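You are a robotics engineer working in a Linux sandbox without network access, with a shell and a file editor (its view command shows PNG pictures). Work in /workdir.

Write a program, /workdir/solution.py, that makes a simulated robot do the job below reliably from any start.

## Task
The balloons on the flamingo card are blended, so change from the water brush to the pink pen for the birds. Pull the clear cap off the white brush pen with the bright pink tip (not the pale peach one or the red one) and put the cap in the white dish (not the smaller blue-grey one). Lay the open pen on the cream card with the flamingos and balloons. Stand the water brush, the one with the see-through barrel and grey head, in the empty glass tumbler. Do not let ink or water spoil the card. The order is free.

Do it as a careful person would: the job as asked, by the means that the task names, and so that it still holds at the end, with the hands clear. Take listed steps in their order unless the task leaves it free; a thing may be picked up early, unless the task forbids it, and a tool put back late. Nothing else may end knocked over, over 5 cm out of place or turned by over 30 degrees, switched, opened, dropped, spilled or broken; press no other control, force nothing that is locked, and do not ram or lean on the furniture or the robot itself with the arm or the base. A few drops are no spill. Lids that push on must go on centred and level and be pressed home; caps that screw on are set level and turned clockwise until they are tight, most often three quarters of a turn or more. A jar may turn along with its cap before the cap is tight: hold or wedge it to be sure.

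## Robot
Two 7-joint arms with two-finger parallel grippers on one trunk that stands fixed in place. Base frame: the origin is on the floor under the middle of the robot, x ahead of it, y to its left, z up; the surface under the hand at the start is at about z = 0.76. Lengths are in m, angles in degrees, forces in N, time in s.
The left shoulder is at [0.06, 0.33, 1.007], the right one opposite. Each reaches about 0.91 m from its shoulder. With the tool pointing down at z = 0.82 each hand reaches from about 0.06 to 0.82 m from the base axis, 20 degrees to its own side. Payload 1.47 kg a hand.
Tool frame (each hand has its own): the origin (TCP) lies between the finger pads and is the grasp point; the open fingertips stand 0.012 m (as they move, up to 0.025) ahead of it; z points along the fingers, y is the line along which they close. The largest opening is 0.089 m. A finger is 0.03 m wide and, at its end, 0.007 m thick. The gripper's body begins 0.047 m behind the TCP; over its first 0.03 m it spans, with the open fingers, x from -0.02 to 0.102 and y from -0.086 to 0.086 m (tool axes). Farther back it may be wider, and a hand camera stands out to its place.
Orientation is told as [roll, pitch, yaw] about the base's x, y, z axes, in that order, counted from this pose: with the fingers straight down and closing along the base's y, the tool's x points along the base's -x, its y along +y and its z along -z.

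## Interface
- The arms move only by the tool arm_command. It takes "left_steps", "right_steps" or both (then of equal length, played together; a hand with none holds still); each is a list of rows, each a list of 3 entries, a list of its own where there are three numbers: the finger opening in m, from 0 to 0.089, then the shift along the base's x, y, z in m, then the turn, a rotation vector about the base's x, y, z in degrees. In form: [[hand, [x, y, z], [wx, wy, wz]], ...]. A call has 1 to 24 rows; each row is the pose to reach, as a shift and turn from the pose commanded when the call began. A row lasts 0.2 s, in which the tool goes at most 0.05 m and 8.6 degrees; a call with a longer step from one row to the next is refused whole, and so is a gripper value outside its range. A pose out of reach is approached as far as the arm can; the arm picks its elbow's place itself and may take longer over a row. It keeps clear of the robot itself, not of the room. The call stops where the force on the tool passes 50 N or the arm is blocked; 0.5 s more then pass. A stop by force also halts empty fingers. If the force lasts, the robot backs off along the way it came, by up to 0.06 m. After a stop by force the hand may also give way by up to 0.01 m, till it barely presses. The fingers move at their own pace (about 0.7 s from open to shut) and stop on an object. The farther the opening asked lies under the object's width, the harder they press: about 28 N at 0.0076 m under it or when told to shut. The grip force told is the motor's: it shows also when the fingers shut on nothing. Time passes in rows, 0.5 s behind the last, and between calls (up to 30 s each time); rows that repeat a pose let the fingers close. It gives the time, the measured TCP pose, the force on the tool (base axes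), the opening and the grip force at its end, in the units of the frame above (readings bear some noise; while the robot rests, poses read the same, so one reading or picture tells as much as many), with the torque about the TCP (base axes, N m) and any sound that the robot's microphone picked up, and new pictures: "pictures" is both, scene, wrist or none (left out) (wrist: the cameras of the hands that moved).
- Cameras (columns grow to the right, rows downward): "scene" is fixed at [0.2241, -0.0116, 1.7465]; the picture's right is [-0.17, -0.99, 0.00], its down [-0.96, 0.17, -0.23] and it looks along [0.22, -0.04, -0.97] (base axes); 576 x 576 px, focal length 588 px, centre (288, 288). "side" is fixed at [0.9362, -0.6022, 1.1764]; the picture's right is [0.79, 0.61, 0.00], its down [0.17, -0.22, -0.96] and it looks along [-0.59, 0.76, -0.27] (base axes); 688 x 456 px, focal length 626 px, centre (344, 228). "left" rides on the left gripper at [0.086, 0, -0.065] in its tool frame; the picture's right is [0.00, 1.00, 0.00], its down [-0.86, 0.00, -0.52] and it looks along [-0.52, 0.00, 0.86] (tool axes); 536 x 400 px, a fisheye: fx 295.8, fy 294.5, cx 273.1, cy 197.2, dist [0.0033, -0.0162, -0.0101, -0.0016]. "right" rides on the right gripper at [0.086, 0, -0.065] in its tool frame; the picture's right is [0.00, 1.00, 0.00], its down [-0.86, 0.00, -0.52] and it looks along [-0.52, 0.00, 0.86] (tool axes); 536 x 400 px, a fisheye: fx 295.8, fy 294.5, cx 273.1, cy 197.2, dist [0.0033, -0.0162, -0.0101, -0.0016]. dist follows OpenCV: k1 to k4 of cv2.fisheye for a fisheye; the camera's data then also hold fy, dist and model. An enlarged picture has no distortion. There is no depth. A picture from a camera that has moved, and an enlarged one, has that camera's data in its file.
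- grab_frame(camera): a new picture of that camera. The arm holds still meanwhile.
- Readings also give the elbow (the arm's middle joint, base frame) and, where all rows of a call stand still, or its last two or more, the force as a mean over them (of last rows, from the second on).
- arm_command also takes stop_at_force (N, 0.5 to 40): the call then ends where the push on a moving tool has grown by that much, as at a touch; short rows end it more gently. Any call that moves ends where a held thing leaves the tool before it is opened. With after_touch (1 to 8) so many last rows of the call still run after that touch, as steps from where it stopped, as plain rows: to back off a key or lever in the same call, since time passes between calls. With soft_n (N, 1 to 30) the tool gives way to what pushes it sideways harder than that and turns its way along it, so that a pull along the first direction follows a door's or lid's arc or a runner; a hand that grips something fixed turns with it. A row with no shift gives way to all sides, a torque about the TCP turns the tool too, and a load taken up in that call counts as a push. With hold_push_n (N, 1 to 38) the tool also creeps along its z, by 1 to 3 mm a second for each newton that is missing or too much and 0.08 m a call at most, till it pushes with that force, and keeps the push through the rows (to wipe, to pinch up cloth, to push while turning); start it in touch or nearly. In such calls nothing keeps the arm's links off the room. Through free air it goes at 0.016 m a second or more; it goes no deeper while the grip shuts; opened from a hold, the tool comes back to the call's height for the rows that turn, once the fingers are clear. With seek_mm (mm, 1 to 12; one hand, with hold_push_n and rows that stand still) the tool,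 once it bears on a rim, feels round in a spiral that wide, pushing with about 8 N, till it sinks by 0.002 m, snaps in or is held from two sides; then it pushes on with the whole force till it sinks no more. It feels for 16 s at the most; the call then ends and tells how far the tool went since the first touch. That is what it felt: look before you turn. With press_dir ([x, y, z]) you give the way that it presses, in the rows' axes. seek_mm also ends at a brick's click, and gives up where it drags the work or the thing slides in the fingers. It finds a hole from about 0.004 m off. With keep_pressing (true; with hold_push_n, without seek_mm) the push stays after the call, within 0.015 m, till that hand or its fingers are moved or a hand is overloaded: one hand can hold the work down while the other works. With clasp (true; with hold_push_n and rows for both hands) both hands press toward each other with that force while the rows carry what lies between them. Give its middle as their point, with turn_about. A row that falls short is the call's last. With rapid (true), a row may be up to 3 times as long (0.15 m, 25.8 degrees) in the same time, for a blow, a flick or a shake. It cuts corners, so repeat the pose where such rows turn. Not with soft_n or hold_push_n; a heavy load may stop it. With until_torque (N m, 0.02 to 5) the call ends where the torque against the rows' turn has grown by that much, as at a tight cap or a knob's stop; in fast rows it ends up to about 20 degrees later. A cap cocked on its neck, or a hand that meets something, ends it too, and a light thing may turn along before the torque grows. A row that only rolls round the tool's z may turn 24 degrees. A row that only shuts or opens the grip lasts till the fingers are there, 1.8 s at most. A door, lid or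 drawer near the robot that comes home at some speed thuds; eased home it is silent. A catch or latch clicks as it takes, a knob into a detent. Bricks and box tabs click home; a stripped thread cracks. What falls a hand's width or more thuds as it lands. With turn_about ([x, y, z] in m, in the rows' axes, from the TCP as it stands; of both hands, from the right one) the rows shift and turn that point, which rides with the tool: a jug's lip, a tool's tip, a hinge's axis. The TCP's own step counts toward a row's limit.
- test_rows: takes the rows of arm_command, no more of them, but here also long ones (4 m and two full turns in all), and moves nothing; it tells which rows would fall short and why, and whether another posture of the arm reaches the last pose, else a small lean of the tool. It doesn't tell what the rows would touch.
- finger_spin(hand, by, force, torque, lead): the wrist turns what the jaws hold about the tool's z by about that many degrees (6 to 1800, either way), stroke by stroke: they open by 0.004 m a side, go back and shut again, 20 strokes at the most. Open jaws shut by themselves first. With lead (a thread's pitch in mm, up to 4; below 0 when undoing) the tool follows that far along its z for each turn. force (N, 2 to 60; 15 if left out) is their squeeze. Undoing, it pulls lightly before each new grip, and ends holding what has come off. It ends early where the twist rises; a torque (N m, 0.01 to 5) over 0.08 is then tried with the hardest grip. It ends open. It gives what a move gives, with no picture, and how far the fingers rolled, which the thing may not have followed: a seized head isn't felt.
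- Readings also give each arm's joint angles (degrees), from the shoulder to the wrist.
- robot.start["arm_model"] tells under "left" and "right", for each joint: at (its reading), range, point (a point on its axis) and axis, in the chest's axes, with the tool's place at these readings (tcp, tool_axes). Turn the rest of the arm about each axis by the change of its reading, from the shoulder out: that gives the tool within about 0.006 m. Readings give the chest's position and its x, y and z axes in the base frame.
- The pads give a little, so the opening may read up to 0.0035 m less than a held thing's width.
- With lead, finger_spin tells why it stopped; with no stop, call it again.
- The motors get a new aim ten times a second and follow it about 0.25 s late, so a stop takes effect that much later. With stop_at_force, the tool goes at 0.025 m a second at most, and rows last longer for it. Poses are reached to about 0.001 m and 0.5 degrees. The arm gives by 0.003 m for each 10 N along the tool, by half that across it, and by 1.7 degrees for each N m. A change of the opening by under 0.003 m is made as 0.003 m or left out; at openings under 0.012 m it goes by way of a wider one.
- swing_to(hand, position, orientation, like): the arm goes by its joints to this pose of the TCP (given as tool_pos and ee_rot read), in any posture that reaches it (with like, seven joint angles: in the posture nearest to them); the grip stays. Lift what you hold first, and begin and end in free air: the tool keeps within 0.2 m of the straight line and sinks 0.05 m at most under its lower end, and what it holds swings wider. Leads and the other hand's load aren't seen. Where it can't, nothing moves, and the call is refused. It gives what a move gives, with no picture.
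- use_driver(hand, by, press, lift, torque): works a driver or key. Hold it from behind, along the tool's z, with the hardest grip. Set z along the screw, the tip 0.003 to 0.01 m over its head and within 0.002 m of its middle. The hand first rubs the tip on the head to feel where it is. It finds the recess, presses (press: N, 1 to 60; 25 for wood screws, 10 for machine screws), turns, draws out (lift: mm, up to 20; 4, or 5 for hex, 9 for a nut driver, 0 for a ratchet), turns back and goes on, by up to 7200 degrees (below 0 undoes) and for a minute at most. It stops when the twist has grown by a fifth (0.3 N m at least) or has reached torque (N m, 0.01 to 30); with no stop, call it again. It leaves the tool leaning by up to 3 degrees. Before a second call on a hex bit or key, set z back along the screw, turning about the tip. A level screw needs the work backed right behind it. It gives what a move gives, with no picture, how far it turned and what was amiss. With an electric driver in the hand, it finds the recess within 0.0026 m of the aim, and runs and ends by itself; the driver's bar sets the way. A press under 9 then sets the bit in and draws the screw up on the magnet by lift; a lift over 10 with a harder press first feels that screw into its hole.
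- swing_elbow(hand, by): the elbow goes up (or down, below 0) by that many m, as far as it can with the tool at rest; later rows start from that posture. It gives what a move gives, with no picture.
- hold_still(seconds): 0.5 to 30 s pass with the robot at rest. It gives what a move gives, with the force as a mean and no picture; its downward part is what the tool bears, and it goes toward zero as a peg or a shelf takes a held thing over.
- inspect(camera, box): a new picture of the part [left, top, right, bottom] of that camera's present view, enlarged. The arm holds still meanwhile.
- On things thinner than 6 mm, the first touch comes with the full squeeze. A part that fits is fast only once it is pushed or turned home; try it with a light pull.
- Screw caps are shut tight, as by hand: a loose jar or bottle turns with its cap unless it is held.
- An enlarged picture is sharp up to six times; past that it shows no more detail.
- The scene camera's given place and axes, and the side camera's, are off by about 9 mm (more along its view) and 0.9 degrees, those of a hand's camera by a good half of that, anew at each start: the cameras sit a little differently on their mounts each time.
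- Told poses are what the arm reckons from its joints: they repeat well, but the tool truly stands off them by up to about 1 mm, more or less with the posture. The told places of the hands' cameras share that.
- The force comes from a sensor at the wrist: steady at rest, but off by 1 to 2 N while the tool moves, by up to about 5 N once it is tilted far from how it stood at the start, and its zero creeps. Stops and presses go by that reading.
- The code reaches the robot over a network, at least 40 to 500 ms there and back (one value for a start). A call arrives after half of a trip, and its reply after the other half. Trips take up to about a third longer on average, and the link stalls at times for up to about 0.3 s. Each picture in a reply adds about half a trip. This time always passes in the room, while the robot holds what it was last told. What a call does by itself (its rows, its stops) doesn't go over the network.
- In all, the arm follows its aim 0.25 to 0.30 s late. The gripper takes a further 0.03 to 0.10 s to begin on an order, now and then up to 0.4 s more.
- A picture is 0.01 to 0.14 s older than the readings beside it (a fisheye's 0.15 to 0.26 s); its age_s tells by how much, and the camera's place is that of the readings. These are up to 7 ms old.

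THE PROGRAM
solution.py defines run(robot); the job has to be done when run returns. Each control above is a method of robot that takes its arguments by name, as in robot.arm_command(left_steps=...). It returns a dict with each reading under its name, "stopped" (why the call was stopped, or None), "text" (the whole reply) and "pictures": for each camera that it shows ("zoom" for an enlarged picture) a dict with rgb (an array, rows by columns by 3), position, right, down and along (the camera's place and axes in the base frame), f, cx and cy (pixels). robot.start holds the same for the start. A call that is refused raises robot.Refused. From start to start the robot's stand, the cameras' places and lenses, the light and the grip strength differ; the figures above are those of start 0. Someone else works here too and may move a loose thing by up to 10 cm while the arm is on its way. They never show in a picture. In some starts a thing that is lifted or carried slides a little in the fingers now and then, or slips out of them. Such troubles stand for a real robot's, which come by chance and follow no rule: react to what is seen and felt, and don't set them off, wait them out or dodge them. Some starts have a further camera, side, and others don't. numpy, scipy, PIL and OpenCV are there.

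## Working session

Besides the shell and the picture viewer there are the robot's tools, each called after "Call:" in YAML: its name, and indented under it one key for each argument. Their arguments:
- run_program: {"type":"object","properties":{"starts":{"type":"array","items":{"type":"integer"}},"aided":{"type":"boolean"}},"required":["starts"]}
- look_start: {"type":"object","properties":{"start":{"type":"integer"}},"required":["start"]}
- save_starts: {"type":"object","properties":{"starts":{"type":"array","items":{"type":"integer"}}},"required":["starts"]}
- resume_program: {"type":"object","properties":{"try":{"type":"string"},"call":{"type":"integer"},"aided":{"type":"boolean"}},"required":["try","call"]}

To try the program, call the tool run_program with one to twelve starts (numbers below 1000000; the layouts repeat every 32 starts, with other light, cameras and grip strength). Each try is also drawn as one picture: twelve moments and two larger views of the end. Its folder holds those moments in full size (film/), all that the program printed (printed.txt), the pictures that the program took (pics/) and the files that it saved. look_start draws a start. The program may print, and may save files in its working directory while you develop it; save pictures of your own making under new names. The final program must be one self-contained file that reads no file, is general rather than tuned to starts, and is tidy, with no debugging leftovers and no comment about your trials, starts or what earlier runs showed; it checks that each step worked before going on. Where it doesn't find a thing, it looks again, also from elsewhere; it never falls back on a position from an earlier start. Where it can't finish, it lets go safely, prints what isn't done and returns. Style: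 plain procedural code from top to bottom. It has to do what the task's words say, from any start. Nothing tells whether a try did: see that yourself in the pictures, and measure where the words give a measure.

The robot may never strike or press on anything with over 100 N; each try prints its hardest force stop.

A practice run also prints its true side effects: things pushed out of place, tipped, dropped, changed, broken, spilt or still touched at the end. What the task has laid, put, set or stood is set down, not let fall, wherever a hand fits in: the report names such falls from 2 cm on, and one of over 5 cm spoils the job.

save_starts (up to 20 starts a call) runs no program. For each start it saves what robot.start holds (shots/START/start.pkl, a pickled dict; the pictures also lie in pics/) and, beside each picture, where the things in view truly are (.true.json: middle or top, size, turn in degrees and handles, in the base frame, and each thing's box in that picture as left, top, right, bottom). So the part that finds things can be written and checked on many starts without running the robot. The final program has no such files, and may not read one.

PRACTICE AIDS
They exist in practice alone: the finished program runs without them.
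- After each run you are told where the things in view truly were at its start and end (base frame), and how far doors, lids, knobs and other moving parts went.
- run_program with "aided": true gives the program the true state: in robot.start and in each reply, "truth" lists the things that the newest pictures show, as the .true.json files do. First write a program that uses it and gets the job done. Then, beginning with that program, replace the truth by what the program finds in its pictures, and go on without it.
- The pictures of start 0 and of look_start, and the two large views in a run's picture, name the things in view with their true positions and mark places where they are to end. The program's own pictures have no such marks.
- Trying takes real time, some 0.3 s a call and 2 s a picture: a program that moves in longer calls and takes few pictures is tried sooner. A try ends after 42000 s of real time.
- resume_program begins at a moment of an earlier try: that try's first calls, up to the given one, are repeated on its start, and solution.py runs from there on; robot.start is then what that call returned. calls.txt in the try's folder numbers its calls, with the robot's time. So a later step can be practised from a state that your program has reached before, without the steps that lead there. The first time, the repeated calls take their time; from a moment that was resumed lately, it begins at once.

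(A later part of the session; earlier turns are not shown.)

```bash
cd /workdir; mkdir -p dev view; cat > dev/tab.py <<'E'
import json,glob,pickle
for s in range(32):
    T={}
    caps=[]
    for f in glob.glob(f'shots/{s}/pics/*.true.json'):
        for t in json.load(open(f))['things']:
            if t['name']=='pen cap':
                if t['centre'] not in caps: caps.append(t['centre'])
            else: T[t['name']]=t
    d=pickle.load(open(f'shots/{s}/start.pkl','rb'))
    print(s,' '.join(f"{k[:6]}{v['centre']}" for k,v in sorted(T.items())),caps)
    print('    ',[ (k[:6],v.get('size')) for k,v in sorted(T.items())], d['left_tool_pos'],d['right_tool_pos'],d['chest position'],list(d['pictures']),d['pictures']['scene']['position'])
E
python3 dev/tab.py
cat > dev/mont.py <<'E'
import sys,cv2,numpy as np
def mont(files,cols,out,scale=1.0):
    ims=[cv2.imread(f) if isinstance(f,str) else f for f in files]
    ims=[cv2.resize(i,None,fx=scale,fy=scale,interpolation=cv2.INTER_AREA if scale<1 else cv2.INTER_CUBIC) for i in ims]
    h=max(i.shape[0] for i in ims);w=max(i.shape[1] for i in ims)
    rows=(len(ims)+cols-1)//cols
    M=np.zeros((rows*h,cols*w,3),np.uint8)
    for k,i in enumerate(ims):
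        M[k//cols*h:k//cols*h+i.shape[0],k%cols*w:k%cols*w+i.shape[1]]=i
    cv2.imwrite(out,M)
if __name__=='__main__':
    mont(sys.argv[4:],int(sys.argv[2]),sys.argv[1],float(sys.argv[3]))
E
python3 dev/mont.py view/a.png 3 1 shots/{1,2,3,4,5,6}/pics/000_scene.png
```

```text
0 bead d[0.475, 0.26, 0.776] brush [0.615, -0.055, 0.881] flamin[0.719, 0.052, 0.765] foxglo[0.384, 0.094, 0.765] tumble[0.475, -0.14, 0.806] water [0.615, -0.055, 0.813] [[0.33, 0.105, 0.766], [0.636, 0.196, 0.771], [0.646, 0.15, 0.771]]
     [('bead d', [0.1, 0.098, 0.031]), ('brush ', [0.015, 0.014, 0.057]), ('flamin', None), ('foxglo', [0.01, 0.01, 0.145]), ('tumble', [0.08, 0.078, 0.092]), ('water ', [0.014, 0.014, 0.096])] [0.3635, 0.1475, 1.1204] [0.3586, -0.1565, 1.1375] [-0.0001, 0.0, 1.0069] ['scene', 'right', 'left', 'side'] [ 0.2241 -0.0116  1.7465]
1 bead d[0.525, 0.21, 0.776] blank [0.667, -0.266, 0.765] brush [0.665, -0.105, 0.881] flamin[0.769, 0.002, 0.765] foxglo[0.434, 0.044, 0.765] tumble[0.525, -0.19, 0.806] water [0.665, -0.105, 0.813] [[0.38, 0.055, 0.766]]
     [('bead d', [0.1, 0.098, 0.031]), ('blank ', None), ('brush ', [0.015, 0.014, 0.057]), ('flamin', None), ('foxglo', [0.01, 0.01, 0.145]), ('tumble', [0.08, 0.078, 0.092]), ('water ', [0.014, 0.014, 0.096])] [0.3799, 0.0951, 1.1123] [0.4104, -0.2137, 1.0836] [0.0001, 0.0001, 1.007] ['scene', 'right', 'left', 'side'] [0.4678 0.229  1.7161]
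2 bead d[0.475, 0.21, 0.776] blank [0.617, -0.266, 0.765] brush [0.615, -0.105, 0.881] flamin[0.719, 0.002, 0.765] foxglo[0.384, 0.044, 0.765] sponge[0.63, -0.425, 0.776] terry [0.744, -0.168, 0.772] tumble[0.475, -0.19, 0.806] water [0.615, -0.105, 0.813] [[0.33, 0.055, 0.766], [0.636, 0.146, 0.771], [0.646, 0.1, 0.771]]
     [('bead d', [0.1, 0.098, 0.031]), ('blank ', None), ('brush ', [0.015, 0.014, 0.057]), ('flamin', None), ('foxglo', [0.01, 0.01, 0.145]), ('sponge', None), ('terry ', None), ('tumble', [0.08, 0.078, 0.092]), ('water ', [0.014, 0.014, 0.096])] [0.3804, 0.0933, 1.1331] [0.4309, -0.2549, 1.0765] [-0.0001, 0.0, 1.007] ['scene', 'right', 'left', 'side'] [ 0.3647 -0.1923  1.7653]
3 bead d[0.525, 0.31, 0.776] brush [0.665, -0.005, 0.881] flamin[0.769, 0.102, 0.765] foxglo[0.434, 0.144, 0.765] tumble[0.525, -0.09, 0.806] water [0.665, -0.005, 0.813] [[0.38, 0.155, 0.766]]
     [('bead d', [0.1, 0.098, 0.031]), ('brush ', [0.015, 0.014, 0.057]), ('flamin', None), ('foxglo', [0.01, 0.01, 0.145]), ('tumble', [0.08, 0.078, 0.092]), ('water ', [0.014, 0.014, 0.096])] [0.3674, 0.1354, 1.0979] [0.3675, -0.1357, 1.1226] [0.0002, -0.0001, 1.007] ['scene', 'right', 'left', 'side'] [ 0.4111 -0.2131  1.7419]
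4 bead d[0.525, 0.26, 0.776] blank [0.667, -0.216, 0.765] brush [0.665, -0.055, 0.881] flamin[0.769, 0.052, 0.765] foxglo[0.434, 0.094, 0.765] sponge[0.68, -0.375, 0.776] tumble[0.525, -0.14, 0.806] water [0.665, -0.055, 0.813] [[0.38, 0.105, 0.766]]
     [('bead d', [0.1, 0.098, 0.031]), ('blank ', None), ('brush ', [0.015, 0.014, 0.057]), ('flamin', None), ('foxglo', [0.01, 0.01, 0.145]), ('sponge', None), ('tumble', [0.08, 0.078, 0.092]), ('water ', [0.014, 0.014, 0.096])] [0.3651, 0.1409, 1.1359] [0.4416, -0.246, 1.0753] [-0.0001, -0.0002, 1.007] ['scene', 'right', 'left', 'side'] [ 0.4009 -0.0087  1.7769]
5 bead d[0.475, 0.26, 0.776] blank [0.617, -0.216, 0.765] brush [0.615, -0.055, 0.881] flamin[0.719, 0.052, 0.765] foxglo[0.384, 0.094, 0.765] tumble[0.475, -0.14, 0.806] water [0.615, -0.055, 0.813] [[0.33, 0.105, 0.766], [0.636, 0.196, 0.771], [0.646, 0.15, 0.771]]
     [('bead d', [0.1, 0.098, 0.031]), ('blank ', None), ('brush ', [0.015, 0.014, 0.057]), ('flamin', None), ('foxglo', [0.01, 0.01, 0.145]), ('tumble', [0.08, 0.078, 0.092]), ('water ', [0.014, 0.014, 0.096])] [0.3507, 0.174, 1.1067] [0.3499, -0.1756, 1.1003] [0.0, -0.0, 1.007] ['scene', 'right', 'left', 'side'] [0.2992 0.0115 2.1137]
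6 bead d[0.525, 0.21, 0.776] blank [0.667, -0.266, 0.765] brush [0.665, -0.105, 0.881] flamin[0.769, 0.002, 0.765] foxglo[0.434, 0.044, 0.765] sponge[0.68, -0.425, 0.776] tumble[0.525, -0.19, 0.806] water [0.665, -0.105, 0.813] [[0.38, 0.055, 0.766]]
     [('bead d', [0.1, 0.098, 0.031]), ('blank ', None), ('brush ', [0.015, 0.014, 0.057]), ('flamin', None), ('foxglo', [0.01, 0.01, 0.145]), ('sponge', None), ('tumble', [0.08, 0.078, 0.092]), ('water ', [0.014, 0.014, 0.096])] [0.3631, 0.1461, 1.1646] [0.4075, -0.2189, 1.0637] [-0.0, 0.0, 1.0071] ['scene', 'right', 'left', 'side'] [0.6812 0.1145 1.7277]
7 bead d[0.475, 0.21, 0.776] brush [0.615, -0.105, 0.881] flamin[0.719, 0.002, 0.765] foxglo[0.384, 0.044, 0.765] tumble[0.475, -0.19, 0.806] water [0.615, -0.105, 0.813] [[0.33, 0.055, 0.766], [0.636, 0.146, 0.771], [0.646, 0.1, 0.771]]
     [('bead d', [0.1, 0.098, 0.031]), ('brush ', [0.015, 0.014, 0.057]), ('flamin', None), ('foxglo', [0.01, 0.01, 0.145]), ('tumble', [0.08, 0.078, 0.092]), ('water ', [0.014, 0.014, 0.096])] [0.3736, 0.1195, 1.1136] [0.3562, -0.1619, 1.1419] [-0.0, -0.0001, 1.0071] ['scene', 'right', 'left', 'side'] [0.6119 0.1041 1.7338]
8 bead d[0.525, 0.31, 0.776] blue c[0.685, 0.385, 0.76] brush [0.665, -0.005, 0.881] flamin[0.769, 0.102, 0.765] foxglo[0.434, 0.144, 0.765] tumble[0.525, -0.09, 0.806] water [0.665, -0.005, 0.813] [[0.38, 0.155, 0.766], [0.686, 0.246, 0.771], [0.696, 0.2, 0.771], [0.703, 0.254, 0.771]]
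     [('bead d', [0.1, 0.098, 0.031]), ('blue c', None), ('brush ', [0.015, 0.014, 0.057]), ('flamin', None), ('foxglo', [0.01, 0.01, 0.145]), ('tumble', [0.08, 0.078, 0.092]), ('water ', [0.014, 0.014, 0.096])] [0.4028, 0.2281, 1.0633] [0.3658, -0.1404, 1.1218] [0.0001, -0.0001, 1.007] ['scene', 'right', 'left', 'side'] [ 0.3137 -0.0922  1.7421]
9 bead d[0.525, 0.26, 0.776] brush [0.665, -0.055, 0.881] flamin[0.769, 0.052, 0.765] foxglo[0.434, 0.094, 0.765] tumble[0.525, -0.14, 0.806] water [0.665, -0.055, 0.813] [[0.38, 0.105, 0.766], [0.686, 0.196, 0.771], [0.696, 0.15, 0.771]]
     [('bead d', [0.1, 0.098, 0.031]), ('brush ', [0.015, 0.014, 0.057]), ('flamin', None), ('foxglo', [0.01, 0.01, 0.145]), ('tumble', [0.08, 0.078, 0.092]), ('water ', [0.014, 0.014, 0.096])] [0.3721, 0.1218, 1.0724] [0.343, -0.1883, 1.1339] [-0.0, 0.0002, 1.007] ['scene', 'right', 'left', 'side'] [0.4273 0.0291 1.773 ]
10 bead d[0.475, 0.26, 0.776] blank [0.617, -0.216, 0.765] blue c[0.635, 0.335, 0.76] brush [0.615, -0.055, 0.881] flamin[0.719, 0.052, 0.765] foxglo[0.384, 0.094, 0.765] harbou[0.688, 0.18, 0.77] lagoon[0.706, 0.188, 0.77] sponge[0.63, -0.375, 0.776] terry [0.744, -0.118, 0.772] tumble[0.475, -0.14, 0.806] water [0.615, -0.055, 0.813] [[0.33, 0.105, 0.766], [0.636, 0.196, 0.771], [0.646, 0.15, 0.771], [0.653, 0.204, 0.771]]
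     [('bead d', [0.1, 0.098, 0.031]), ('blank ', None), ('blue c', None), ('brush ', [0.015, 0.014, 0.057]), ('flamin', None), ('foxglo', [0.01, 0.01, 0.145]), ('harbou', [0.01, 0.01, 0.145]), ('lagoon', [0.01, 0.01, 0.145]), ('sponge', None), ('terry ', None), ('tumble', [0.08, 0.078, 0.092]), ('water ', [0.014, 0.014, 0.096])] [0.4188, 0.1972, 1.079] [0.4357, -0.1549, 1.0643] [-0.0, 0.0, 1.0068] ['scene', 'right', 'left', 'side'] [0.363  0.0381 1.7663]
11 bead d[0.525, 0.21, 0.776] brush [0.665, -0.105, 0.881] flamin[0.769, 0.002, 0.765] foxglo[0.434, 0.044, 0.765] tumble[0.525, -0.19, 0.806] water [0.665, -0.105, 0.813] [[0.38, 0.055, 0.766]]
     [('bead d', [0.1, 0.098, 0.031]), ('brush ', [0.015, 0.014, 0.057]), ('flamin', None), ('foxglo', [0.01, 0.01, 0.145]), ('tumble', [0.08, 0.078, 0.092]), ('water ', [0.014, 0.014, 0.096])] [0.385, 0.0734, 1.1441] [0.3522, -0.1716, 1.1515] [0.0001, 0.0001, 1.007] ['scene', 'right', 'left', 'side'] [ 0.6382 -0.3132  1.7242]
12 bead d[0.475, 0.21, 0.776] blank [0.617, -0.266, 0.765] brush [0.615, -0.105, 0.881] flamin[0.719, 0.002, 0.765] foxglo[0.384, 0.044, 0.765] tumble[0.475, -0.19, 0.806] water [0.615, -0.105, 0.813] [[0.33, 0.055, 0.766], [0.636, 0.146, 0.771], [0.646, 0.1, 0.771]]
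     [('bead d', [0.1, 0.098, 0.031]), ('blank ', None), ('brush ', [0.015, 0.014, 0.057]), ('flamin', None), ('foxglo', [0.01, 0.01, 0.145]), ('tumble', [0.08, 0.078, 0.092]), ('water ', [0.014, 0.014, 0.096])] [0.3655, 0.1409, 1.1097] [0.3873, -0.254, 1.122] [0.0001, -0.0001, 1.0069] ['scene', 'right', 'left', 'side'] [0.1891 0.0915 1.7188]
13 bead d[0.525, 0.31, 0.776] brush [0.665, -0.005, 0.881] flamin[0.769, 0.102, 0.765] foxglo[0.434, 0.144, 0.765] tumble[0.525, -0.09, 0.806] water [0.665, -0.005, 0.813] [[0.38, 0.155, 0.766]]
     [('bead d', [0.1, 0.098, 0.031]), ('brush ', [0.015, 0.014, 0.057]), ('flamin', None), ('foxglo', [0.01, 0.01, 0.145]), ('tumble', [0.08, 0.078, 0.092]), ('water ', [0.014, 0.014, 0.096])] [0.3556, 0.1638, 1.1523] [0.3731, -0.1187, 1.1454] [-0.0001, -0.0, 1.0071] ['scene', 'right', 'left', 'side'] [0.2805 0.0416 1.7512]
14 bead d[0.525, 0.26, 0.776] brush [0.665, -0.055, 0.881] flamin[0.769, 0.052, 0.765] foxglo[0.434, 0.094, 0.765] tumble[0.525, -0.14, 0.806] water [0.665, -0.055, 0.813] [[0.38, 0.105, 0.766]]
     [('bead d', [0.1, 0.098, 0.031]), ('brush ', [0.015, 0.014, 0.057]), ('flamin', None), ('foxglo', [0.01, 0.01, 0.145]), ('tumble', [0.08, 0.078, 0.092]), ('water ', [0.014, 0.014, 0.096])] [0.3728, 0.1195, 1.1452] [0.3529, -0.1693, 1.1492] [0.0, -0.0002, 1.0071] ['scene', 'right', 'left', 'side'] [0.3292 0.0319 1.7596]
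15 bead d[0.475, 0.26, 0.776] brush [0.615, -0.055, 0.881] flamin[0.719, 0.052, 0.765] foxglo[0.384, 0.094, 0.765] tumble[0.475, -0.14, 0.806] water [0.615, -0.055, 0.813] [[0.33, 0.105, 0.766]]
     [('bead d', [0.1, 0.098, 0.031]), ('brush ', [0.015, 0.014, 0.057]), ('flamin', None), ('foxglo', [0.01, 0.01, 0.145]), ('tumble', [0.08, 0.078, 0.092]), ('water ', [0.014, 0.014, 0.096])] [0.3754, 0.1112, 1.1598] [0.3679, -0.1344, 1.1595] [-0.0002, 0.0001, 1.0069] ['scene', 'right', 'left', 'side'] [0.2702 0.0586 1.7556]
16 bead d[0.525, 0.21, 0.776] blank [0.667, -0.266, 0.765] brush [0.665, -0.105, 0.881] flamin[0.769, 0.002, 0.765] foxglo[0.434, 0.044, 0.765] sponge[0.68, -0.425, 0.776] tumble[0.525, -0.19, 0.806] water [0.665, -0.105, 0.813] [[0.38, 0.055, 0.766], [0.686, 0.146, 0.771], [0.696, 0.1, 0.771]]
     [('bead d', [0.1, 0.098, 0.031]), ('blank ', None), ('brush ', [0.015, 0.014, 0.057]), ('flamin', None), ('foxglo', [0.01, 0.01, 0.145]), ('sponge', None), ('tumble', [0.08, 0.078, 0.092]), ('water ', [0.014, 0.014, 0.096])] [0.3817, 0.0842, 1.0858] [0.4485, -0.226, 1.083] [0.0001, 0.0, 1.0068] ['scene', 'right', 'left', 'side'] [ 0.4926 -0.2613  1.7517]
17 bead d[0.475, 0.21, 0.776] blank [0.617, -0.266, 0.765] brush [0.615, -0.105, 0.881] flamin[0.719, 0.002, 0.765] foxglo[0.384, 0.044, 0.765] sponge[0.63, -0.425, 0.776] tumble[0.475, -0.19, 0.806] water [0.615, -0.105, 0.813] [[0.33, 0.055, 0.766]]
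     [('bead d', [0.1, 0.098, 0.031]), ('blank ', None), ('brush ', [0.015, 0.014, 0.057]), ('flamin', None), ('foxglo', [0.01, 0.01, 0.145]), ('sponge', None), ('tumble', [0.08, 0.078, 0.092]), ('water ', [0.014, 0.014, 0.096])] [0.379, 0.0997, 1.1387] [0.3783, -0.2675, 1.0646] [0.0001, -0.0001, 1.007] ['scene', 'right', 'left', 'side'] [ 0.3984 -0.2156  1.7651]
18 bead d[0.525, 0.31, 0.776] blank [0.667, -0.166, 0.765] brush [0.665, -0.005, 0.881] flamin[0.769, 0.102, 0.765] foxglo[0.434, 0.144, 0.765] tumble[0.525, -0.09, 0.806] water [0.665, -0.005, 0.813] [[0.38, 0.155, 0.766], [0.686, 0.246, 0.771], [0.696, 0.2, 0.771]]
     [('bead d', [0.1, 0.098, 0.031]), ('blank ', None), ('brush ', [0.015, 0.014, 0.057]), ('flamin', None), ('foxglo', [0.01, 0.01, 0.145]), ('tumble', [0.08, 0.078, 0.092]), ('water ', [0.014, 0.014, 0.096])] [0.4005, 0.2315, 1.1074] [0.377, -0.1071, 1.0843] [0.0001, -0.0002, 1.0069] ['scene', 'right', 'left', 'side'] [0.5885 0.2156 1.746 ]
19 bead d[0.525, 0.26, 0.776] brush [0.665, -0.055, 0.881] flamin[0.769, 0.052, 0.765] foxglo[0.434, 0.094, 0.765] tumble[0.525, -0.14, 0.806] water [0.665, -0.055, 0.813] [[0.38, 0.105, 0.766]]
     [('bead d', [0.1, 0.098, 0.031]), ('brush ', [0.015, 0.014, 0.057]), ('flamin', None), ('foxglo', [0.01, 0.01, 0.145]), ('tumble', [0.08, 0.078, 0.092]), ('water ', [0.014, 0.014, 0.096])] [0.3502, 0.1744, 1.0976] [0.3692, -0.1286, 1.1344] [0.0, 0.0, 1.0069] ['scene', 'right', 'left', 'side'] [ 0.6191 -0.2891  1.7051]
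20 bead d[0.525, 0.21, 0.776] brush [0.665, -0.105, 0.881] flamin[0.769, 0.002, 0.765] foxglo[0.434, 0.044, 0.765] tumble[0.525, -0.19, 0.806] water [0.665, -0.105, 0.813] [[0.38, 0.055, 0.766]]
     [('bead d', [0.1, 0.098, 0.031]), ('brush ', [0.015, 0.014, 0.057]), ('flamin', None), ('foxglo', [0.01, 0.01, 0.145]), ('tumble', [0.08, 0.078, 0.092]), ('water ', [0.014, 0.014, 0.096])] [0.3822, 0.0853, 1.1589] [0.3426, -0.1901, 1.1379] [0.0001, 0.0001, 1.0072] ['scene', 'right', 'left', 'side'] [ 0.4339 -0.2997  1.7397]
21 bead d[0.475, 0.21, 0.776] brush [0.615, -0.105, 0.881] flamin[0.719, 0.002, 0.765] foxglo[0.384, 0.044, 0.765] tumble[0.475, -0.19, 0.806] water [0.615, -0.105, 0.813] [[0.33, 0.055, 0.766]]
     [('bead d', [0.1, 0.098, 0.031]), ('brush ', [0.015, 0.014, 0.057]), ('flamin', None), ('foxglo', [0.01, 0.01, 0.145]), ('tumble', [0.08, 0.078, 0.092]), ('water ', [0.014, 0.014, 0.096])] [0.3723, 0.122, 1.1716] [0.3269, -0.2162, 1.1353] [0.0002, 0.0002, 1.007] ['scene', 'right', 'left', 'side'] [0.6361 0.1965 1.7022]
22 bead d[0.525, 0.31, 0.776] brush [0.665, -0.005, 0.881] flamin[0.769, 0.102, 0.765] foxglo[0.434, 0.144, 0.765] tumble[0.525, -0.09, 0.806] water [0.665, -0.005, 0.813] [[0.38, 0.155, 0.766]]
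     [('bead d', [0.1, 0.098, 0.031]), ('brush ', [0.015, 0.014, 0.057]), ('flamin', None), ('foxglo', [0.01, 0.01, 0.145]), ('tumble', [0.08, 0.078, 0.092]), ('water ', [0.014, 0.014, 0.096])] [0.3669, 0.1367, 1.1134] [0.3653, -0.1408, 1.1625] [-0.0001, -0.0002, 1.007] ['scene', 'right', 'left', 'side'] [ 0.2901 -0.0637  1.752 ]
23 bead d[0.525, 0.26, 0.776] brush [0.665, -0.055, 0.881] flamin[0.769, 0.052, 0.765] foxglo[0.434, 0.094, 0.765] tumble[0.525, -0.14, 0.806] water [0.665, -0.055, 0.813] [[0.38, 0.105, 0.766], [0.686, 0.196, 0.771], [0.696, 0.15, 0.771]]
     [('bead d', [0.1, 0.098, 0.031]), ('brush ', [0.015, 0.014, 0.057]), ('flamin', None), ('foxglo', [0.01, 0.01, 0.145]), ('tumble', [0.08, 0.078, 0.092]), ('water ', [0.014, 0.014, 0.096])] [0.3705, 0.1267, 1.0814] [0.3496, -0.1758, 1.1095] [-0.0001, 0.0001, 1.0072] ['scene', 'right', 'left', 'side'] [0.5975 0.1795 1.7399]
24 bead d[0.475, 0.21, 0.776] blank [0.617, -0.266, 0.765] brush [0.615, -0.105, 0.881] flamin[0.719, 0.002, 0.765] foxglo[0.384, 0.044, 0.765] sponge[0.63, -0.425, 0.776] tumble[0.475, -0.19, 0.806] water [0.615, -0.105, 0.813] [[0.33, 0.055, 0.766], [0.636, 0.146, 0.771], [0.646, 0.1, 0.771], [0.653, 0.154, 0.771]]
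     [('bead d', [0.1, 0.098, 0.031]), ('blank ', None), ('brush ', [0.015, 0.014, 0.057]), ('flamin', None), ('foxglo', [0.01, 0.01, 0.145]), ('sponge', None), ('tumble', [0.08, 0.078, 0.092]), ('water ', [0.014, 0.014, 0.096])] [0.3853, 0.0675, 1.0997] [0.3766, -0.2698, 1.0828] [-0.0, -0.0001, 1.007] ['scene', 'right', 'left', 'side'] [ 0.5238 -0.5433  2.0375]
25 bead d[0.525, 0.31, 0.776] brush [0.665, -0.005, 0.881] flamin[0.769, 0.102, 0.765] foxglo[0.434, 0.144, 0.765] tumble[0.525, -0.09, 0.806] water [0.665, -0.005, 0.813] [[0.38, 0.155, 0.766]]
     [('bead d', [0.1, 0.098, 0.031]), ('brush ', [0.015, 0.014, 0.057]), ('flamin', None), ('foxglo', [0.01, 0.01, 0.145]), ('tumble', [0.08, 0.078, 0.092]), ('water ', [0.014, 0.014, 0.096])] [0.3541, 0.1676, 1.1283] [0.3675, -0.1356, 1.133] [-0.0, -0.0001, 1.0071] ['scene', 'right', 'left', 'side'] [ 2.4220e-01 -8.0000e-04  1.7407e+00]
26 bead d[0.525, 0.26, 0.776] brush [0.665, -0.055, 0.881] flamin[0.769, 0.052, 0.765] foxglo[0.434, 0.094, 0.765] tumble[0.525, -0.14, 0.806] water [0.665, -0.055, 0.813] [[0.38, 0.105, 0.766]]
     [('bead d', [0.1, 0.098, 0.031]), ('brush ', [0.015, 0.014, 0.057]), ('flamin', None), ('foxglo', [0.01, 0.01, 0.145]), ('tumble', [0.08, 0.078, 0.092]), ('water ', [0.014, 0.014, 0.096])] [0.3771, 0.1053, 1.0922] [0.363, -0.1461, 1.1331] [0.0001, 0.0, 1.0071] ['scene', 'right', 'left', 'side'] [ 0.4824 -0.2001  1.7597]
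27 bead d[0.525, 0.31, 0.776] brush [0.665, -0.005, 0.881] flamin[0.769, 0.102, 0.765] foxglo[0.434, 0.144, 0.765] tumble[0.525, -0.09, 0.806] water [0.665, -0.005, 0.813] [[0.38, 0.155, 0.766]]
     [('bead d', [0.1, 0.098, 0.031]), ('brush ', [0.015, 0.014, 0.057]), ('flamin', None), ('foxglo', [0.01, 0.01, 0.145]), ('tumble', [0.08, 0.078, 0.092]), ('water ', [0.014, 0.014, 0.096])] [0.3616, 0.1504, 1.0966] [0.3761, -0.1103, 1.1173] [-0.0002, 0.0, 1.007] ['scene', 'right', 'left', 'side'] [0.5881 0.2067 1.7468]
28 bead d[0.525, 0.26, 0.776] blank [0.667, -0.216, 0.765] brush [0.665, -0.055, 0.881] flamin[0.769, 0.052, 0.765] foxglo[0.434, 0.094, 0.765] sponge[0.68, -0.375, 0.776] tumble[0.525, -0.14, 0.806] water [0.665, -0.055, 0.813] [[0.38, 0.105, 0.766], [0.686, 0.196, 0.771]]
     [('bead d', [0.1, 0.098, 0.031]), ('blank ', None), ('brush ', [0.015, 0.014, 0.057]), ('flamin', None), ('foxglo', [0.01, 0.01, 0.145]), ('sponge', None), ('tumble', [0.08, 0.078, 0.092]), ('water ', [0.014, 0.014, 0.096])] [0.3707, 0.1278, 1.0855] [0.409, -0.2154, 1.0686] [-0.0, 0.0, 1.007] ['scene', 'right', 'left', 'side'] [ 0.5264 -0.2278  1.7572]
29 bead d[0.525, 0.26, 0.776] brush [0.665, -0.055, 0.881] flamin[0.769, 0.052, 0.765] foxglo[0.434, 0.094, 0.765] tumble[0.525, -0.14, 0.806] water [0.665, -0.055, 0.813] [[0.38, 0.105, 0.766]]
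     [('bead d', [0.1, 0.098, 0.031]), ('brush ', [0.015, 0.014, 0.057]), ('flamin', None), ('foxglo', [0.01, 0.01, 0.145]), ('tumble', [0.08, 0.078, 0.092]), ('water ', [0.014, 0.014, 0.096])] [0.3578, 0.1586, 1.1625] [0.343, -0.1896, 1.1406] [-0.0, -0.0004, 1.007] ['scene', 'right', 'left', 'side'] [ 0.3869 -0.038   1.7676]
30 bead d[0.525, 0.26, 0.776] brush [0.665, -0.055, 0.881] flamin[0.769, 0.052, 0.765] foxglo[0.434, 0.094, 0.765] tumble[0.525, -0.14, 0.806] water [0.665, -0.055, 0.813] [[0.38, 0.105, 0.766]]
     [('bead d', [0.1, 0.098, 0.031]), ('brush ', [0.015, 0.014, 0.057]), ('flamin', None), ('foxglo', [0.01, 0.01, 0.145]), ('tumble', [0.08, 0.078, 0.092]), ('water ', [0.014, 0.014, 0.096])] [0.3747, 0.1139, 1.0907] [0.3444, -0.1865, 1.1639] [-0.0002, 0.0, 1.0071] ['scene', 'right', 'left', 'side'] [ 0.3416 -0.0721  1.7649]
31 bead d[0.525, 0.26, 0.776] brush [0.665, -0.055, 0.881] flamin[0.769, 0.052, 0.765] foxglo[0.434, 0.094, 0.765] tumble[0.525, -0.14, 0.806] water [0.665, -0.055, 0.813] [[0.38, 0.105, 0.766]]
     [('bead d', [0.1, 0.098, 0.031]), ('brush ', [0.015, 0.014, 0.057]), ('flamin', None), ('foxglo', [0.01, 0.01, 0.145]), ('tumble', [0.08, 0.078, 0.092]), ('water ', [0.014, 0.014, 0.096])] [0.3733, 0.1191, 1.1432] [0.3563, -0.1626, 1.1505] [0.0, 0.0001, 1.0072] ['scene', 'right', 'left', 'side'] [ 0.3514 -0.0571  1.7657]
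```

View /workdir/view/a.png

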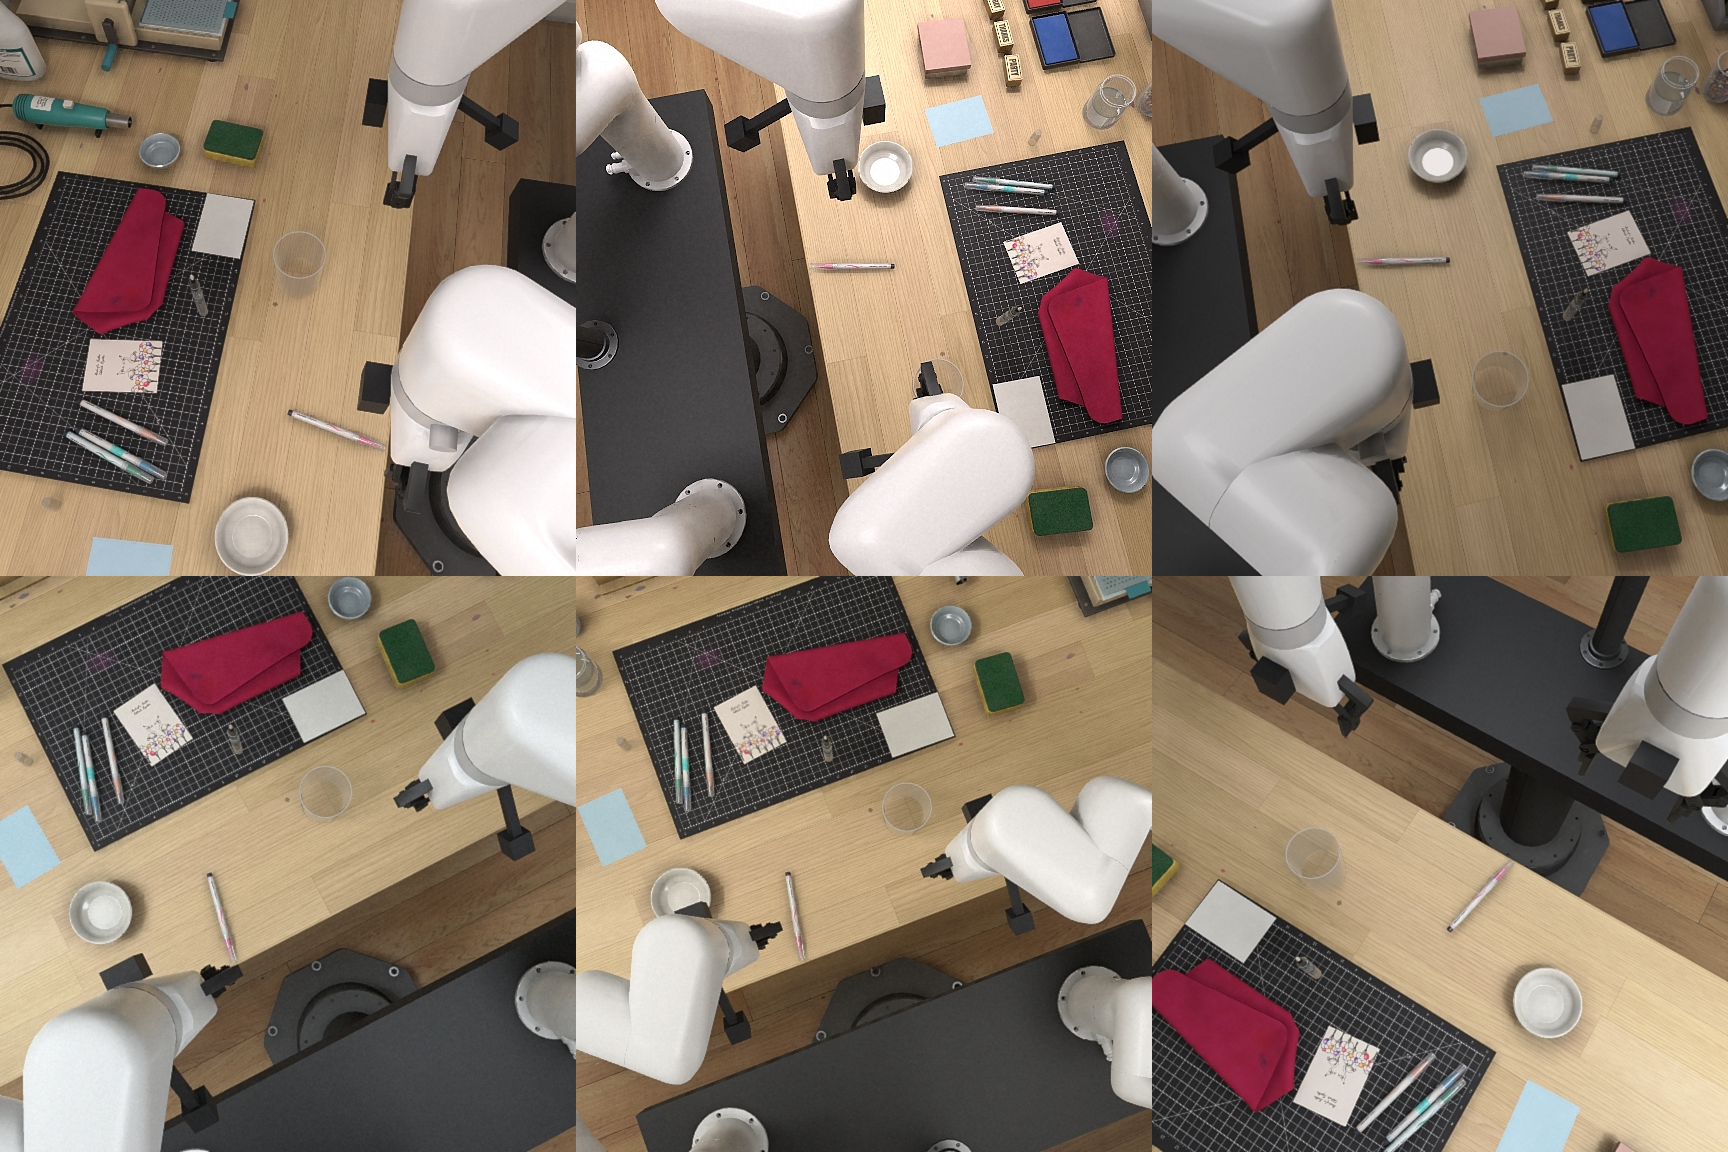

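```bash
cd /workdir; cat > dev/base.py <<'E'
import numpy as np, cv2, pickle
from scipy.spatial.transform import Rotation as Rot
DOWN = np.diag([-1.0, 1.0, -1.0])
S = {}
def rpy(r,p,y): return Rot.from_euler('xyz',[r,p,y],degrees=True).as_matrix()@DOWN
def pose(h):
    r=S['r']; return np.array(r[h+'_tool_pos']), rpy(*r[h+'_ee_rot'])
def move(robot, goals, speed=0.04, turn=7.5, **kw):
    while True:
        plan={};n=1
        for h,(p,R,o) in goals.items():
            p0,R0=pose(h)
            d=np.zeros(3) if p is None else np.array(p)-p0
            w=np.zeros(3) if R is None else Rot.from_matrix(R@R0.T).as_rotvec(degrees=True)
            plan[h]=(d,w,o)
            n=max(n,int(np.ceil(np.linalg.norm(d)/speed)),int(np.ceil(np.linalg.norm(w)/turn)))
        m=min(n,24)
        a={h+'_steps':[[o,(d*k/n).tolist(),(w*k/n).tolist()] for k in range(1,m+1)] for h,(d,w,o) in plan.items()}
        S['r']=robot.arm_command(**a,**kw)
        if m==n or S['r']['stopped']: return S['r']
def proj(c,P):
    d=np.atleast_2d(P)-c['position']
    x,y,z=d@c['right'],d@c['down'],d@c['along']
    if c.get('model')=='fisheye':
        r=np.hypot(x,y)+1e-12;t=np.arctan2(r,z);k=c['dist']
        td=t*(1+k[0]*t**2+k[1]*t**4+k[2]*t**6+k[3]*t**8)
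        return np.stack([c['cx']+c['f']*td*x/r,c['cy']+c['fy']*td*y/r],-1)
    return np.stack([c['cx']+c['f']*x/z,c['cy']+c.get('fy',c['f'])*y/z],-1)
E
cat dev/base.py > solution.py; cat >> solution.py <<'E'
def zoom(robot,cam,pic,P,half):
    u,v=proj(pic,np.array(P))[0]
    r=robot.inspect(camera=cam,box=[int(u-half),int(v-half),int(u+half),int(v+half)])
    z=r['pictures']['zoom']; print({k:(v if k!='rgb' else v.shape) for k,v in z.items()}, list(r))
def run(robot):
    S['r']=robot.start
    T={t['name']:t for t in robot.start['truth']}
    pen=np.array(T['foxglove brush pen']['centre']); br=np.array(T['water brush']['centre'])
    P=robot.start['pictures']
    zoom(robot,'side',P['side'],br+[0,0,0.03],70)
    zoom(robot,'scene',P['scene'],pen,55)
    r=move(robot,{'left':(pen+[0,0,0.12],rpy(0,0,0),0.089),'right':(br+[-0.06,0,0.16],rpy(0,-20,0),0.089)},pictures='both')
    print(r['text']); print([k for k in r])
    zoom(robot,'left',r['pictures']['left'],pen,130)
    zoom(robot,'right',r['pictures']['right'],br+[0,0,0.04],90)
    r=move(robot,{'left':([0.475,0.26,0.9],rpy(0,0,0),0.04),'right':([0.46,-0.14,0.97],rpy(0,0,0),0.0)},pictures='both')
    print(r['text'])
    r=robot.grab_frame(camera='side'); print(r['text'])
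    r=robot.test_rows(left_steps=[[0.04,[0.3,-0.26,-0.11],[0,0,0]]]); print(r)
    r=robot.test_rows(left_steps=[[0.04,[0.3,-0.26,-0.11],[0,-25,0]]]); print(r)
    r=robot.hold_still(seconds=1); print(r['text'])
    r=move(robot,{'left':([0.3,0.36,1.05],rpy(0,0,0),0.01),'right':([0.3,-0.36,1.05],rpy(0,0,0),0.089)},pictures='both')
    print(r['truth'])
E
```

```text
(no output)
```

Call:
run_program:
  starts: [0]
  aided: true

```text
start 0: the program ran to its end; ended at 13 s after 11 calls; force stops 0; side effects: none; picture: runs/003_start0/film.png
truly, at the start (base frame, m): foxglove brush pen middle [0.384, 0.094, 0.765], turned -90.0 degrees; flamingo card middle [0.719, 0.052, 0.765], its own corners [[0.657, 0.085, 0.765], [0.668, 0.003, 0.765], [0.78, 0.019, 0.765], [0.769, 0.1, 0.765]], 100% lying open; water brush middle [0.615, -0.055, 0.813], turned -90.0 degrees; tumbler middle [0.475, -0.14, 0.806], turned -90.0 degrees; pen cap middle [0.33, 0.105, 0.766], turned -90.0 degrees; brush head middle [0.615, -0.055, 0.881], turned -90.0 degrees; bead dish middle [0.475, 0.26, 0.776], turned -90.0 degrees; pen cap middle [0.636, 0.196, 0.771], turned -105.0 degrees; pen cap middle [0.646, 0.15, 0.771], turned -103.0 degrees
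truly, at the end (base frame, m): foxglove brush pen middle [0.384, 0.094, 0.765], turned -90.0 degrees; flamingo card middle [0.719, 0.052, 0.765], its own corners [[0.657, 0.085, 0.765], [0.668, 0.003, 0.765], [0.78, 0.019, 0.765], [0.769, 0.1, 0.765]], 100% lying open; water brush middle [0.615, -0.055, 0.813], turned -90.0 degrees; tumbler middle [0.475, -0.14, 0.806], turned -90.0 degrees; bead dish middle [0.475, 0.26, 0.776], turned -90.0 degrees; pen cap middle [0.33, 0.105, 0.766], turned -90.0 degrees; sponge middle [0.63, -0.375, 0.776]; gift box lid middle [0.635, 0.48, 0.788], turned -94.0 degrees; blue card middle [0.635, 0.335, 0.76], its own corners [[0.576, 0.372, 0.76], [0.581, 0.29, 0.76], [0.694, 0.298, 0.76], [0.689, 0.38, 0.76]], 100% lying open
36, 0.77], 'size': [0.01, 0.01, 0.145], 'yaw': -103.0, 'tilt': 89, 'foot_top_z': [0.763, 0.778]}], 'pictures': {}}
t: 9.8
left_tool_pos: [0.4749, 0.2592, 0.9008]
left_ee_rot: [0.1, 0.1, 0.0]
left_contact_force: [0.0, -0.2, 0.2]
left_mean force: [0.08, -0.09, 0.14]
left_moment: [0.03, -0.01, 0.0]
left_opening: 0.0396
left_finger_force: 0.2
left_joint angles: [62.5, -7.0, -51.9, 133.2, -7.2, 51.4, -164.8]
left_elbow: [0.095, 0.3519, 1.302]
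right_tool_pos: [0.4609, -0.1402, 0.9685]
right_ee_rot: [-0.1, 0.1, 0.2]
right_contact_force: [0.2, 0.0, 0.0]
right_mean force: [0.16, -0.01, 0.04]
right_moment: [0.0, 0.03, 0.0]
right_opening: 0.0
right_finger_force: 22.5
right_joint angles: [62.5, -5.9, -35.9, 122.0, -4.0, 63.0, -151.7]
right_elbow: [0.0929, -0.3329, 1.3028]
chest position: [-0.0001, 0.0, 1.0069]
chest axes: [[1.0, 0.0, 0.0], [0.0, 1.0, 0.0], [0.0, 0.0, 1.0]]
[{'name': 'foxglove brush pen', 'centre': [0.384, 0.094, 0.765], 'size': [0.01, 0.01, 0.145], 'yaw': -90.0, 'tilt': 89, 'foot_top_z': [0.759, 0.772]}, {'name': 'flamingo card', 'centre': [0.719, 0.052, 0.765], 'corners': [[0.78, 0.019, 0.765], [0.769, 0.1, 0.765], [0.657, 0.085, 0.765], [0.668, 0.003, 0.765]], 'top_z': 0.765, 'own_corners': [[0.657, 0.085, 0.765], [0.668, 0.003, 0.765], [0.78, 0.019, 0.765], [0.769, 0.1, 0.765]], 'lies_open': 1.0}, {'name': 'water brush', 'centre': [0.615, -0.055, 0.813], 'size': [0.014, 0.014, 0.096], 'yaw': -90.0, 'tilt': 0, 'foot_top_z': [0.765, 0.861]}, {'name': 'tumbler', 'centre': [0.475, -0.14, 0.806], 'size': [0.08, 0.078, 0.092], 'yaw': -90.0, 'tilt': 0, 'foot_top_z': [0.76, 0.852]}, {'name': 'bead dish', 'centre': [0.475, 0.26, 0.776], 'size': [0.1, 0.098, 0.031], 'yaw': -90.0, 'tilt': 0, 'foot_top_z': [0.76, 0.791]}, {'name': 'pen cap', 'centre': [0.33, 0.105, 0.766], 'size': [0.012, 0.012, 0.049], 'yaw': -90.0, 'tilt': 89, 'foot_top_z': [0.759, 0.773]}, {'name': 'sponge', 'centre': [0.63, -0.375, 0.776], 'corners': [[0.677, -0.349, 0.763], [0.588, -0.341, 0.763], [0.583, -0.401, 0.763], [0.672, -0.409, 0.777]], 'top_z': 0.792}, {'name': 'gift box lid', 'centre': [0.635, 0.48, 0.788], 'size': [0.102, 0.087, 0.014], 'yaw': -94.0, 'tilt': 0, 'foot_top_z': [0.781, 0.794]}, {'name': 'blue card', 'centre': [0.635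, 0.335, 0.76], 'corners': [[0.694, 0.298, 0.76], [0.689, 0.38, 0.76], [0.576, 0.372, 0.76], [0.581, 0.29, 0.76]], 'top_z': 0.76, 'own_corners': [[0.576, 0.372, 0.76], [0.581, 0.29, 0.76], [0.694, 0.298, 0.76], [0.689, 0.38, 0.76]], 'lies_open': 1.0}]
```

```bash
cd /workdir; ls runs/003_start0 runs/003_start0/pics; cat runs/003_start0/calls.txt | cut -c1-200; cut -c1-700 runs/003_start0/printed.txt | grep -v -E "^(left|right|chest)" | head -30; python3 dev/mont.py view/a.png 3 1 runs/003_start0/pics/*zoom*.png
```

```text
runs/003_start0:
calls.txt
film
film.png
pics
printed.txt
solution.py

runs/003_start0/pics:
000_left.json
000_left.png
000_right.json
000_right.png
000_scene.json
000_scene.png
000_side.json
000_side.png
001_zoom.json
001_zoom.png
002_zoom.json
002_zoom.png
003_left.json
003_left.png
003_right.json
003_right.png
003_scene.json
003_scene.png
004_zoom.json
004_zoom.png
005_zoom.json
005_zoom.png
006_left.json
006_left.png
006_right.json
006_right.png
006_scene.json
006_scene.png
007_side.json
007_side.png
011_left.json
011_left.png
011_right.json
011_right.png
011_scene.json
011_scene.png
1 0.1 s inspect
2 0.5 s inspect
3 3.5 s arm_command
4 4.0 s inspect
5 4.4 s inspect
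6 7.0 s arm_command
7 7.5 s grab_frame
8 7.8 s test_rows
9 8.1 s test_rows
10 9.8 s hold_still
11 12.1 s arm_command
{'position': array([ 0.9362, -0.6022,  1.1764]), 'right': array([0.7904, 0.6126, 0.    ]), 'down': array([ 0.1679, -0.2167, -0.9617]), 'along': array([-0.5892,  0.7601, -0.2741]), 'f': 2040.4, 'cx': 106.2, 'cy': -205.2, 'age_s': 0.065, 'rgb': (456, 688, 3)} ['stopped', 'text', '3.26 times; it has an f, cx and cy of its own', 'truth', 'pictures']
{'position': array([ 0.2241, -0.0116,  1.7465]), 'right': array([-0.1703, -0.9854,  0.    ]), 'down': array([-0.9598,  0.1658, -0.2264]), 'along': array([ 0.2231, -0.0385, -0.974 ]), 'f': 3081.5, 'cx': 701.7, 'cy': 20.9, 'age_s': 0.076, 'rgb': (576, 576, 3)} ['stopped', 'text', '5.24 times; it has an f, cx and cy of its own', 'truth', 'pictures']
t: 3.5
['stopped', 'text', 't', 'left_tool_pos', 'left_ee_rot', 'left_contact_force', 'left_moment', 'left_opening', 'left_finger_force', 'left_joint angles', 'left_elbow', 'right_tool_pos', 'right_ee_rot', 'right_contact_force', 'right_moment', 'right_opening', 'right_finger_force', 'right_joint angles', 'right_elbow', "left joints allow a turn about the tool's z of", "right joints allow a turn about the tool's z of", 'chest position', 'chest axes', 'truth', 'pictures']
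{'position': array([0.2968, 0.0948, 0.9483]), 'right': array([-3.0e-04,  1.0e+00, -2.4e-03]), 'down': array([0.8557, 0.0015, 0.5174]), 'along': array([ 0.5174, -0.0019, -0.8557]), 'f': 504.5, 'cx': 270.5, 'cy': 338.2, 'age_s': 0.216, 'rgb': (536, 536, 3)} ['stopped', 'text', '1.71 times; it has an f, cx and cy of its own', 'truth', 'pictures']
{'position': array([ 0.4519, -0.055 ,  1.0054]), 'right': array([5.0e-04, 1.0e+00, 1.3e-03]), 'down': array([ 0.6296, -0.0013,  0.7769]), 'along': array([ 7.769e-01,  4.000e-04, -6.296e-01]), 'f': 810.6, 'cx': 271.4, 'cy': 334.6, 'age_s': 0.231, 'rgb': (536, 536, 3)} ['stopped', 'text', '2.74 times; it has an f, cx and cy of its own', 'truth', 'pictures']
t: 7.0
taken
{'stopped': None, 'text': 'left hand would fall short: row 1 (row 1: the arm is stretched; short by 0.072 m and 0.0 degrees; no clear posture reaches the last pose from here)', 'left hand would fall short': 'row 1 (row 1: the arm is stretched; short by 0.072 m and 0.0 degrees; no clear posture reaches the last pose from here)', 'truth': [{'name': 'foxglove brush pen', 'centre': [0.384, 0.094, 0.765], 'size': [0.01, 0.01, 0.145], 'yaw': -90.0, 'tilt': 89, 'foot_top_z': [0.759, 0.772]}, {'name': 'flamingo card', 'centre': [0.719, 0.052, 0.765], 'corners': [[0.78, 0.019, 0.765], [0.769, 0.1, 0.765], [0.657, 0.085, 0.765], [0.668, 0.003, 0.765]], 'top_z': 0.765, 'own_corners': [[0.657, 0.085, 0.
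{'stopped': None, 'text': 'every row is in reach', 'every row is in reach': '', 'truth': [{'name': 'foxglove brush pen', 'centre': [0.384, 0.094, 0.765], 'size': [0.01, 0.01, 0.145], 'yaw': -90.0, 'tilt': 89, 'foot_top_z': [0.759, 0.772]}, {'name': 'flamingo card', 'centre': [0.719, 0.052, 0.765], 'corners': [[0.78, 0.019, 0.765], [0.769, 0.1, 0.765], [0.657, 0.085, 0.765], [0.668, 0.003, 0.765]], 'top_z': 0.765, 'own_corners': [[0.657, 0.085, 0.765], [0.668, 0.003, 0.765], [0.78, 0.019, 0.765], [0.769, 0.1, 0.765]], 'lies_open': 1.0}, {'name': 'water brush', 'centre': [0.615, -0.055, 0.813], 'size': [0.014, 0.014, 0.096], 'yaw': -90.0, 'tilt': 0, 'foot_top_z': [0.765, 0.861]}, {'name': 'tum
t: 9.8
[{'name': 'foxglove brush pen', 'centre': [0.384, 0.094, 0.765], 'size': [0.01, 0.01, 0.145], 'yaw': -90.0, 'tilt': 89, 'foot_top_z': [0.759, 0.772]}, {'name': 'flamingo card', 'centre': [0.719, 0.052, 0.765], 'corners': [[0.78, 0.019, 0.765], [0.769, 0.1, 0.765], [0.657, 0.085, 0.765], [0.668, 0.003, 0.765]], 'top_z': 0.765, 'own_corners': [[0.657, 0.085, 0.765], [0.668, 0.003, 0.765], [0.78, 0.019, 0.765], [0.769, 0.1, 0.765]], 'lies_open': 1.0}, {'name': 'water brush', 'centre': [0.615, -0.055, 0.813], 'size': [0.014, 0.014, 0.096], 'yaw': -90.0, 'tilt': 0, 'foot_top_z': [0.765, 0.861]}, {'name': 'tumbler', 'centre': [0.475, -0.14, 0.806], 'size': [0.08, 0.078, 0.092], 'yaw': -90.0, 'tilt
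```

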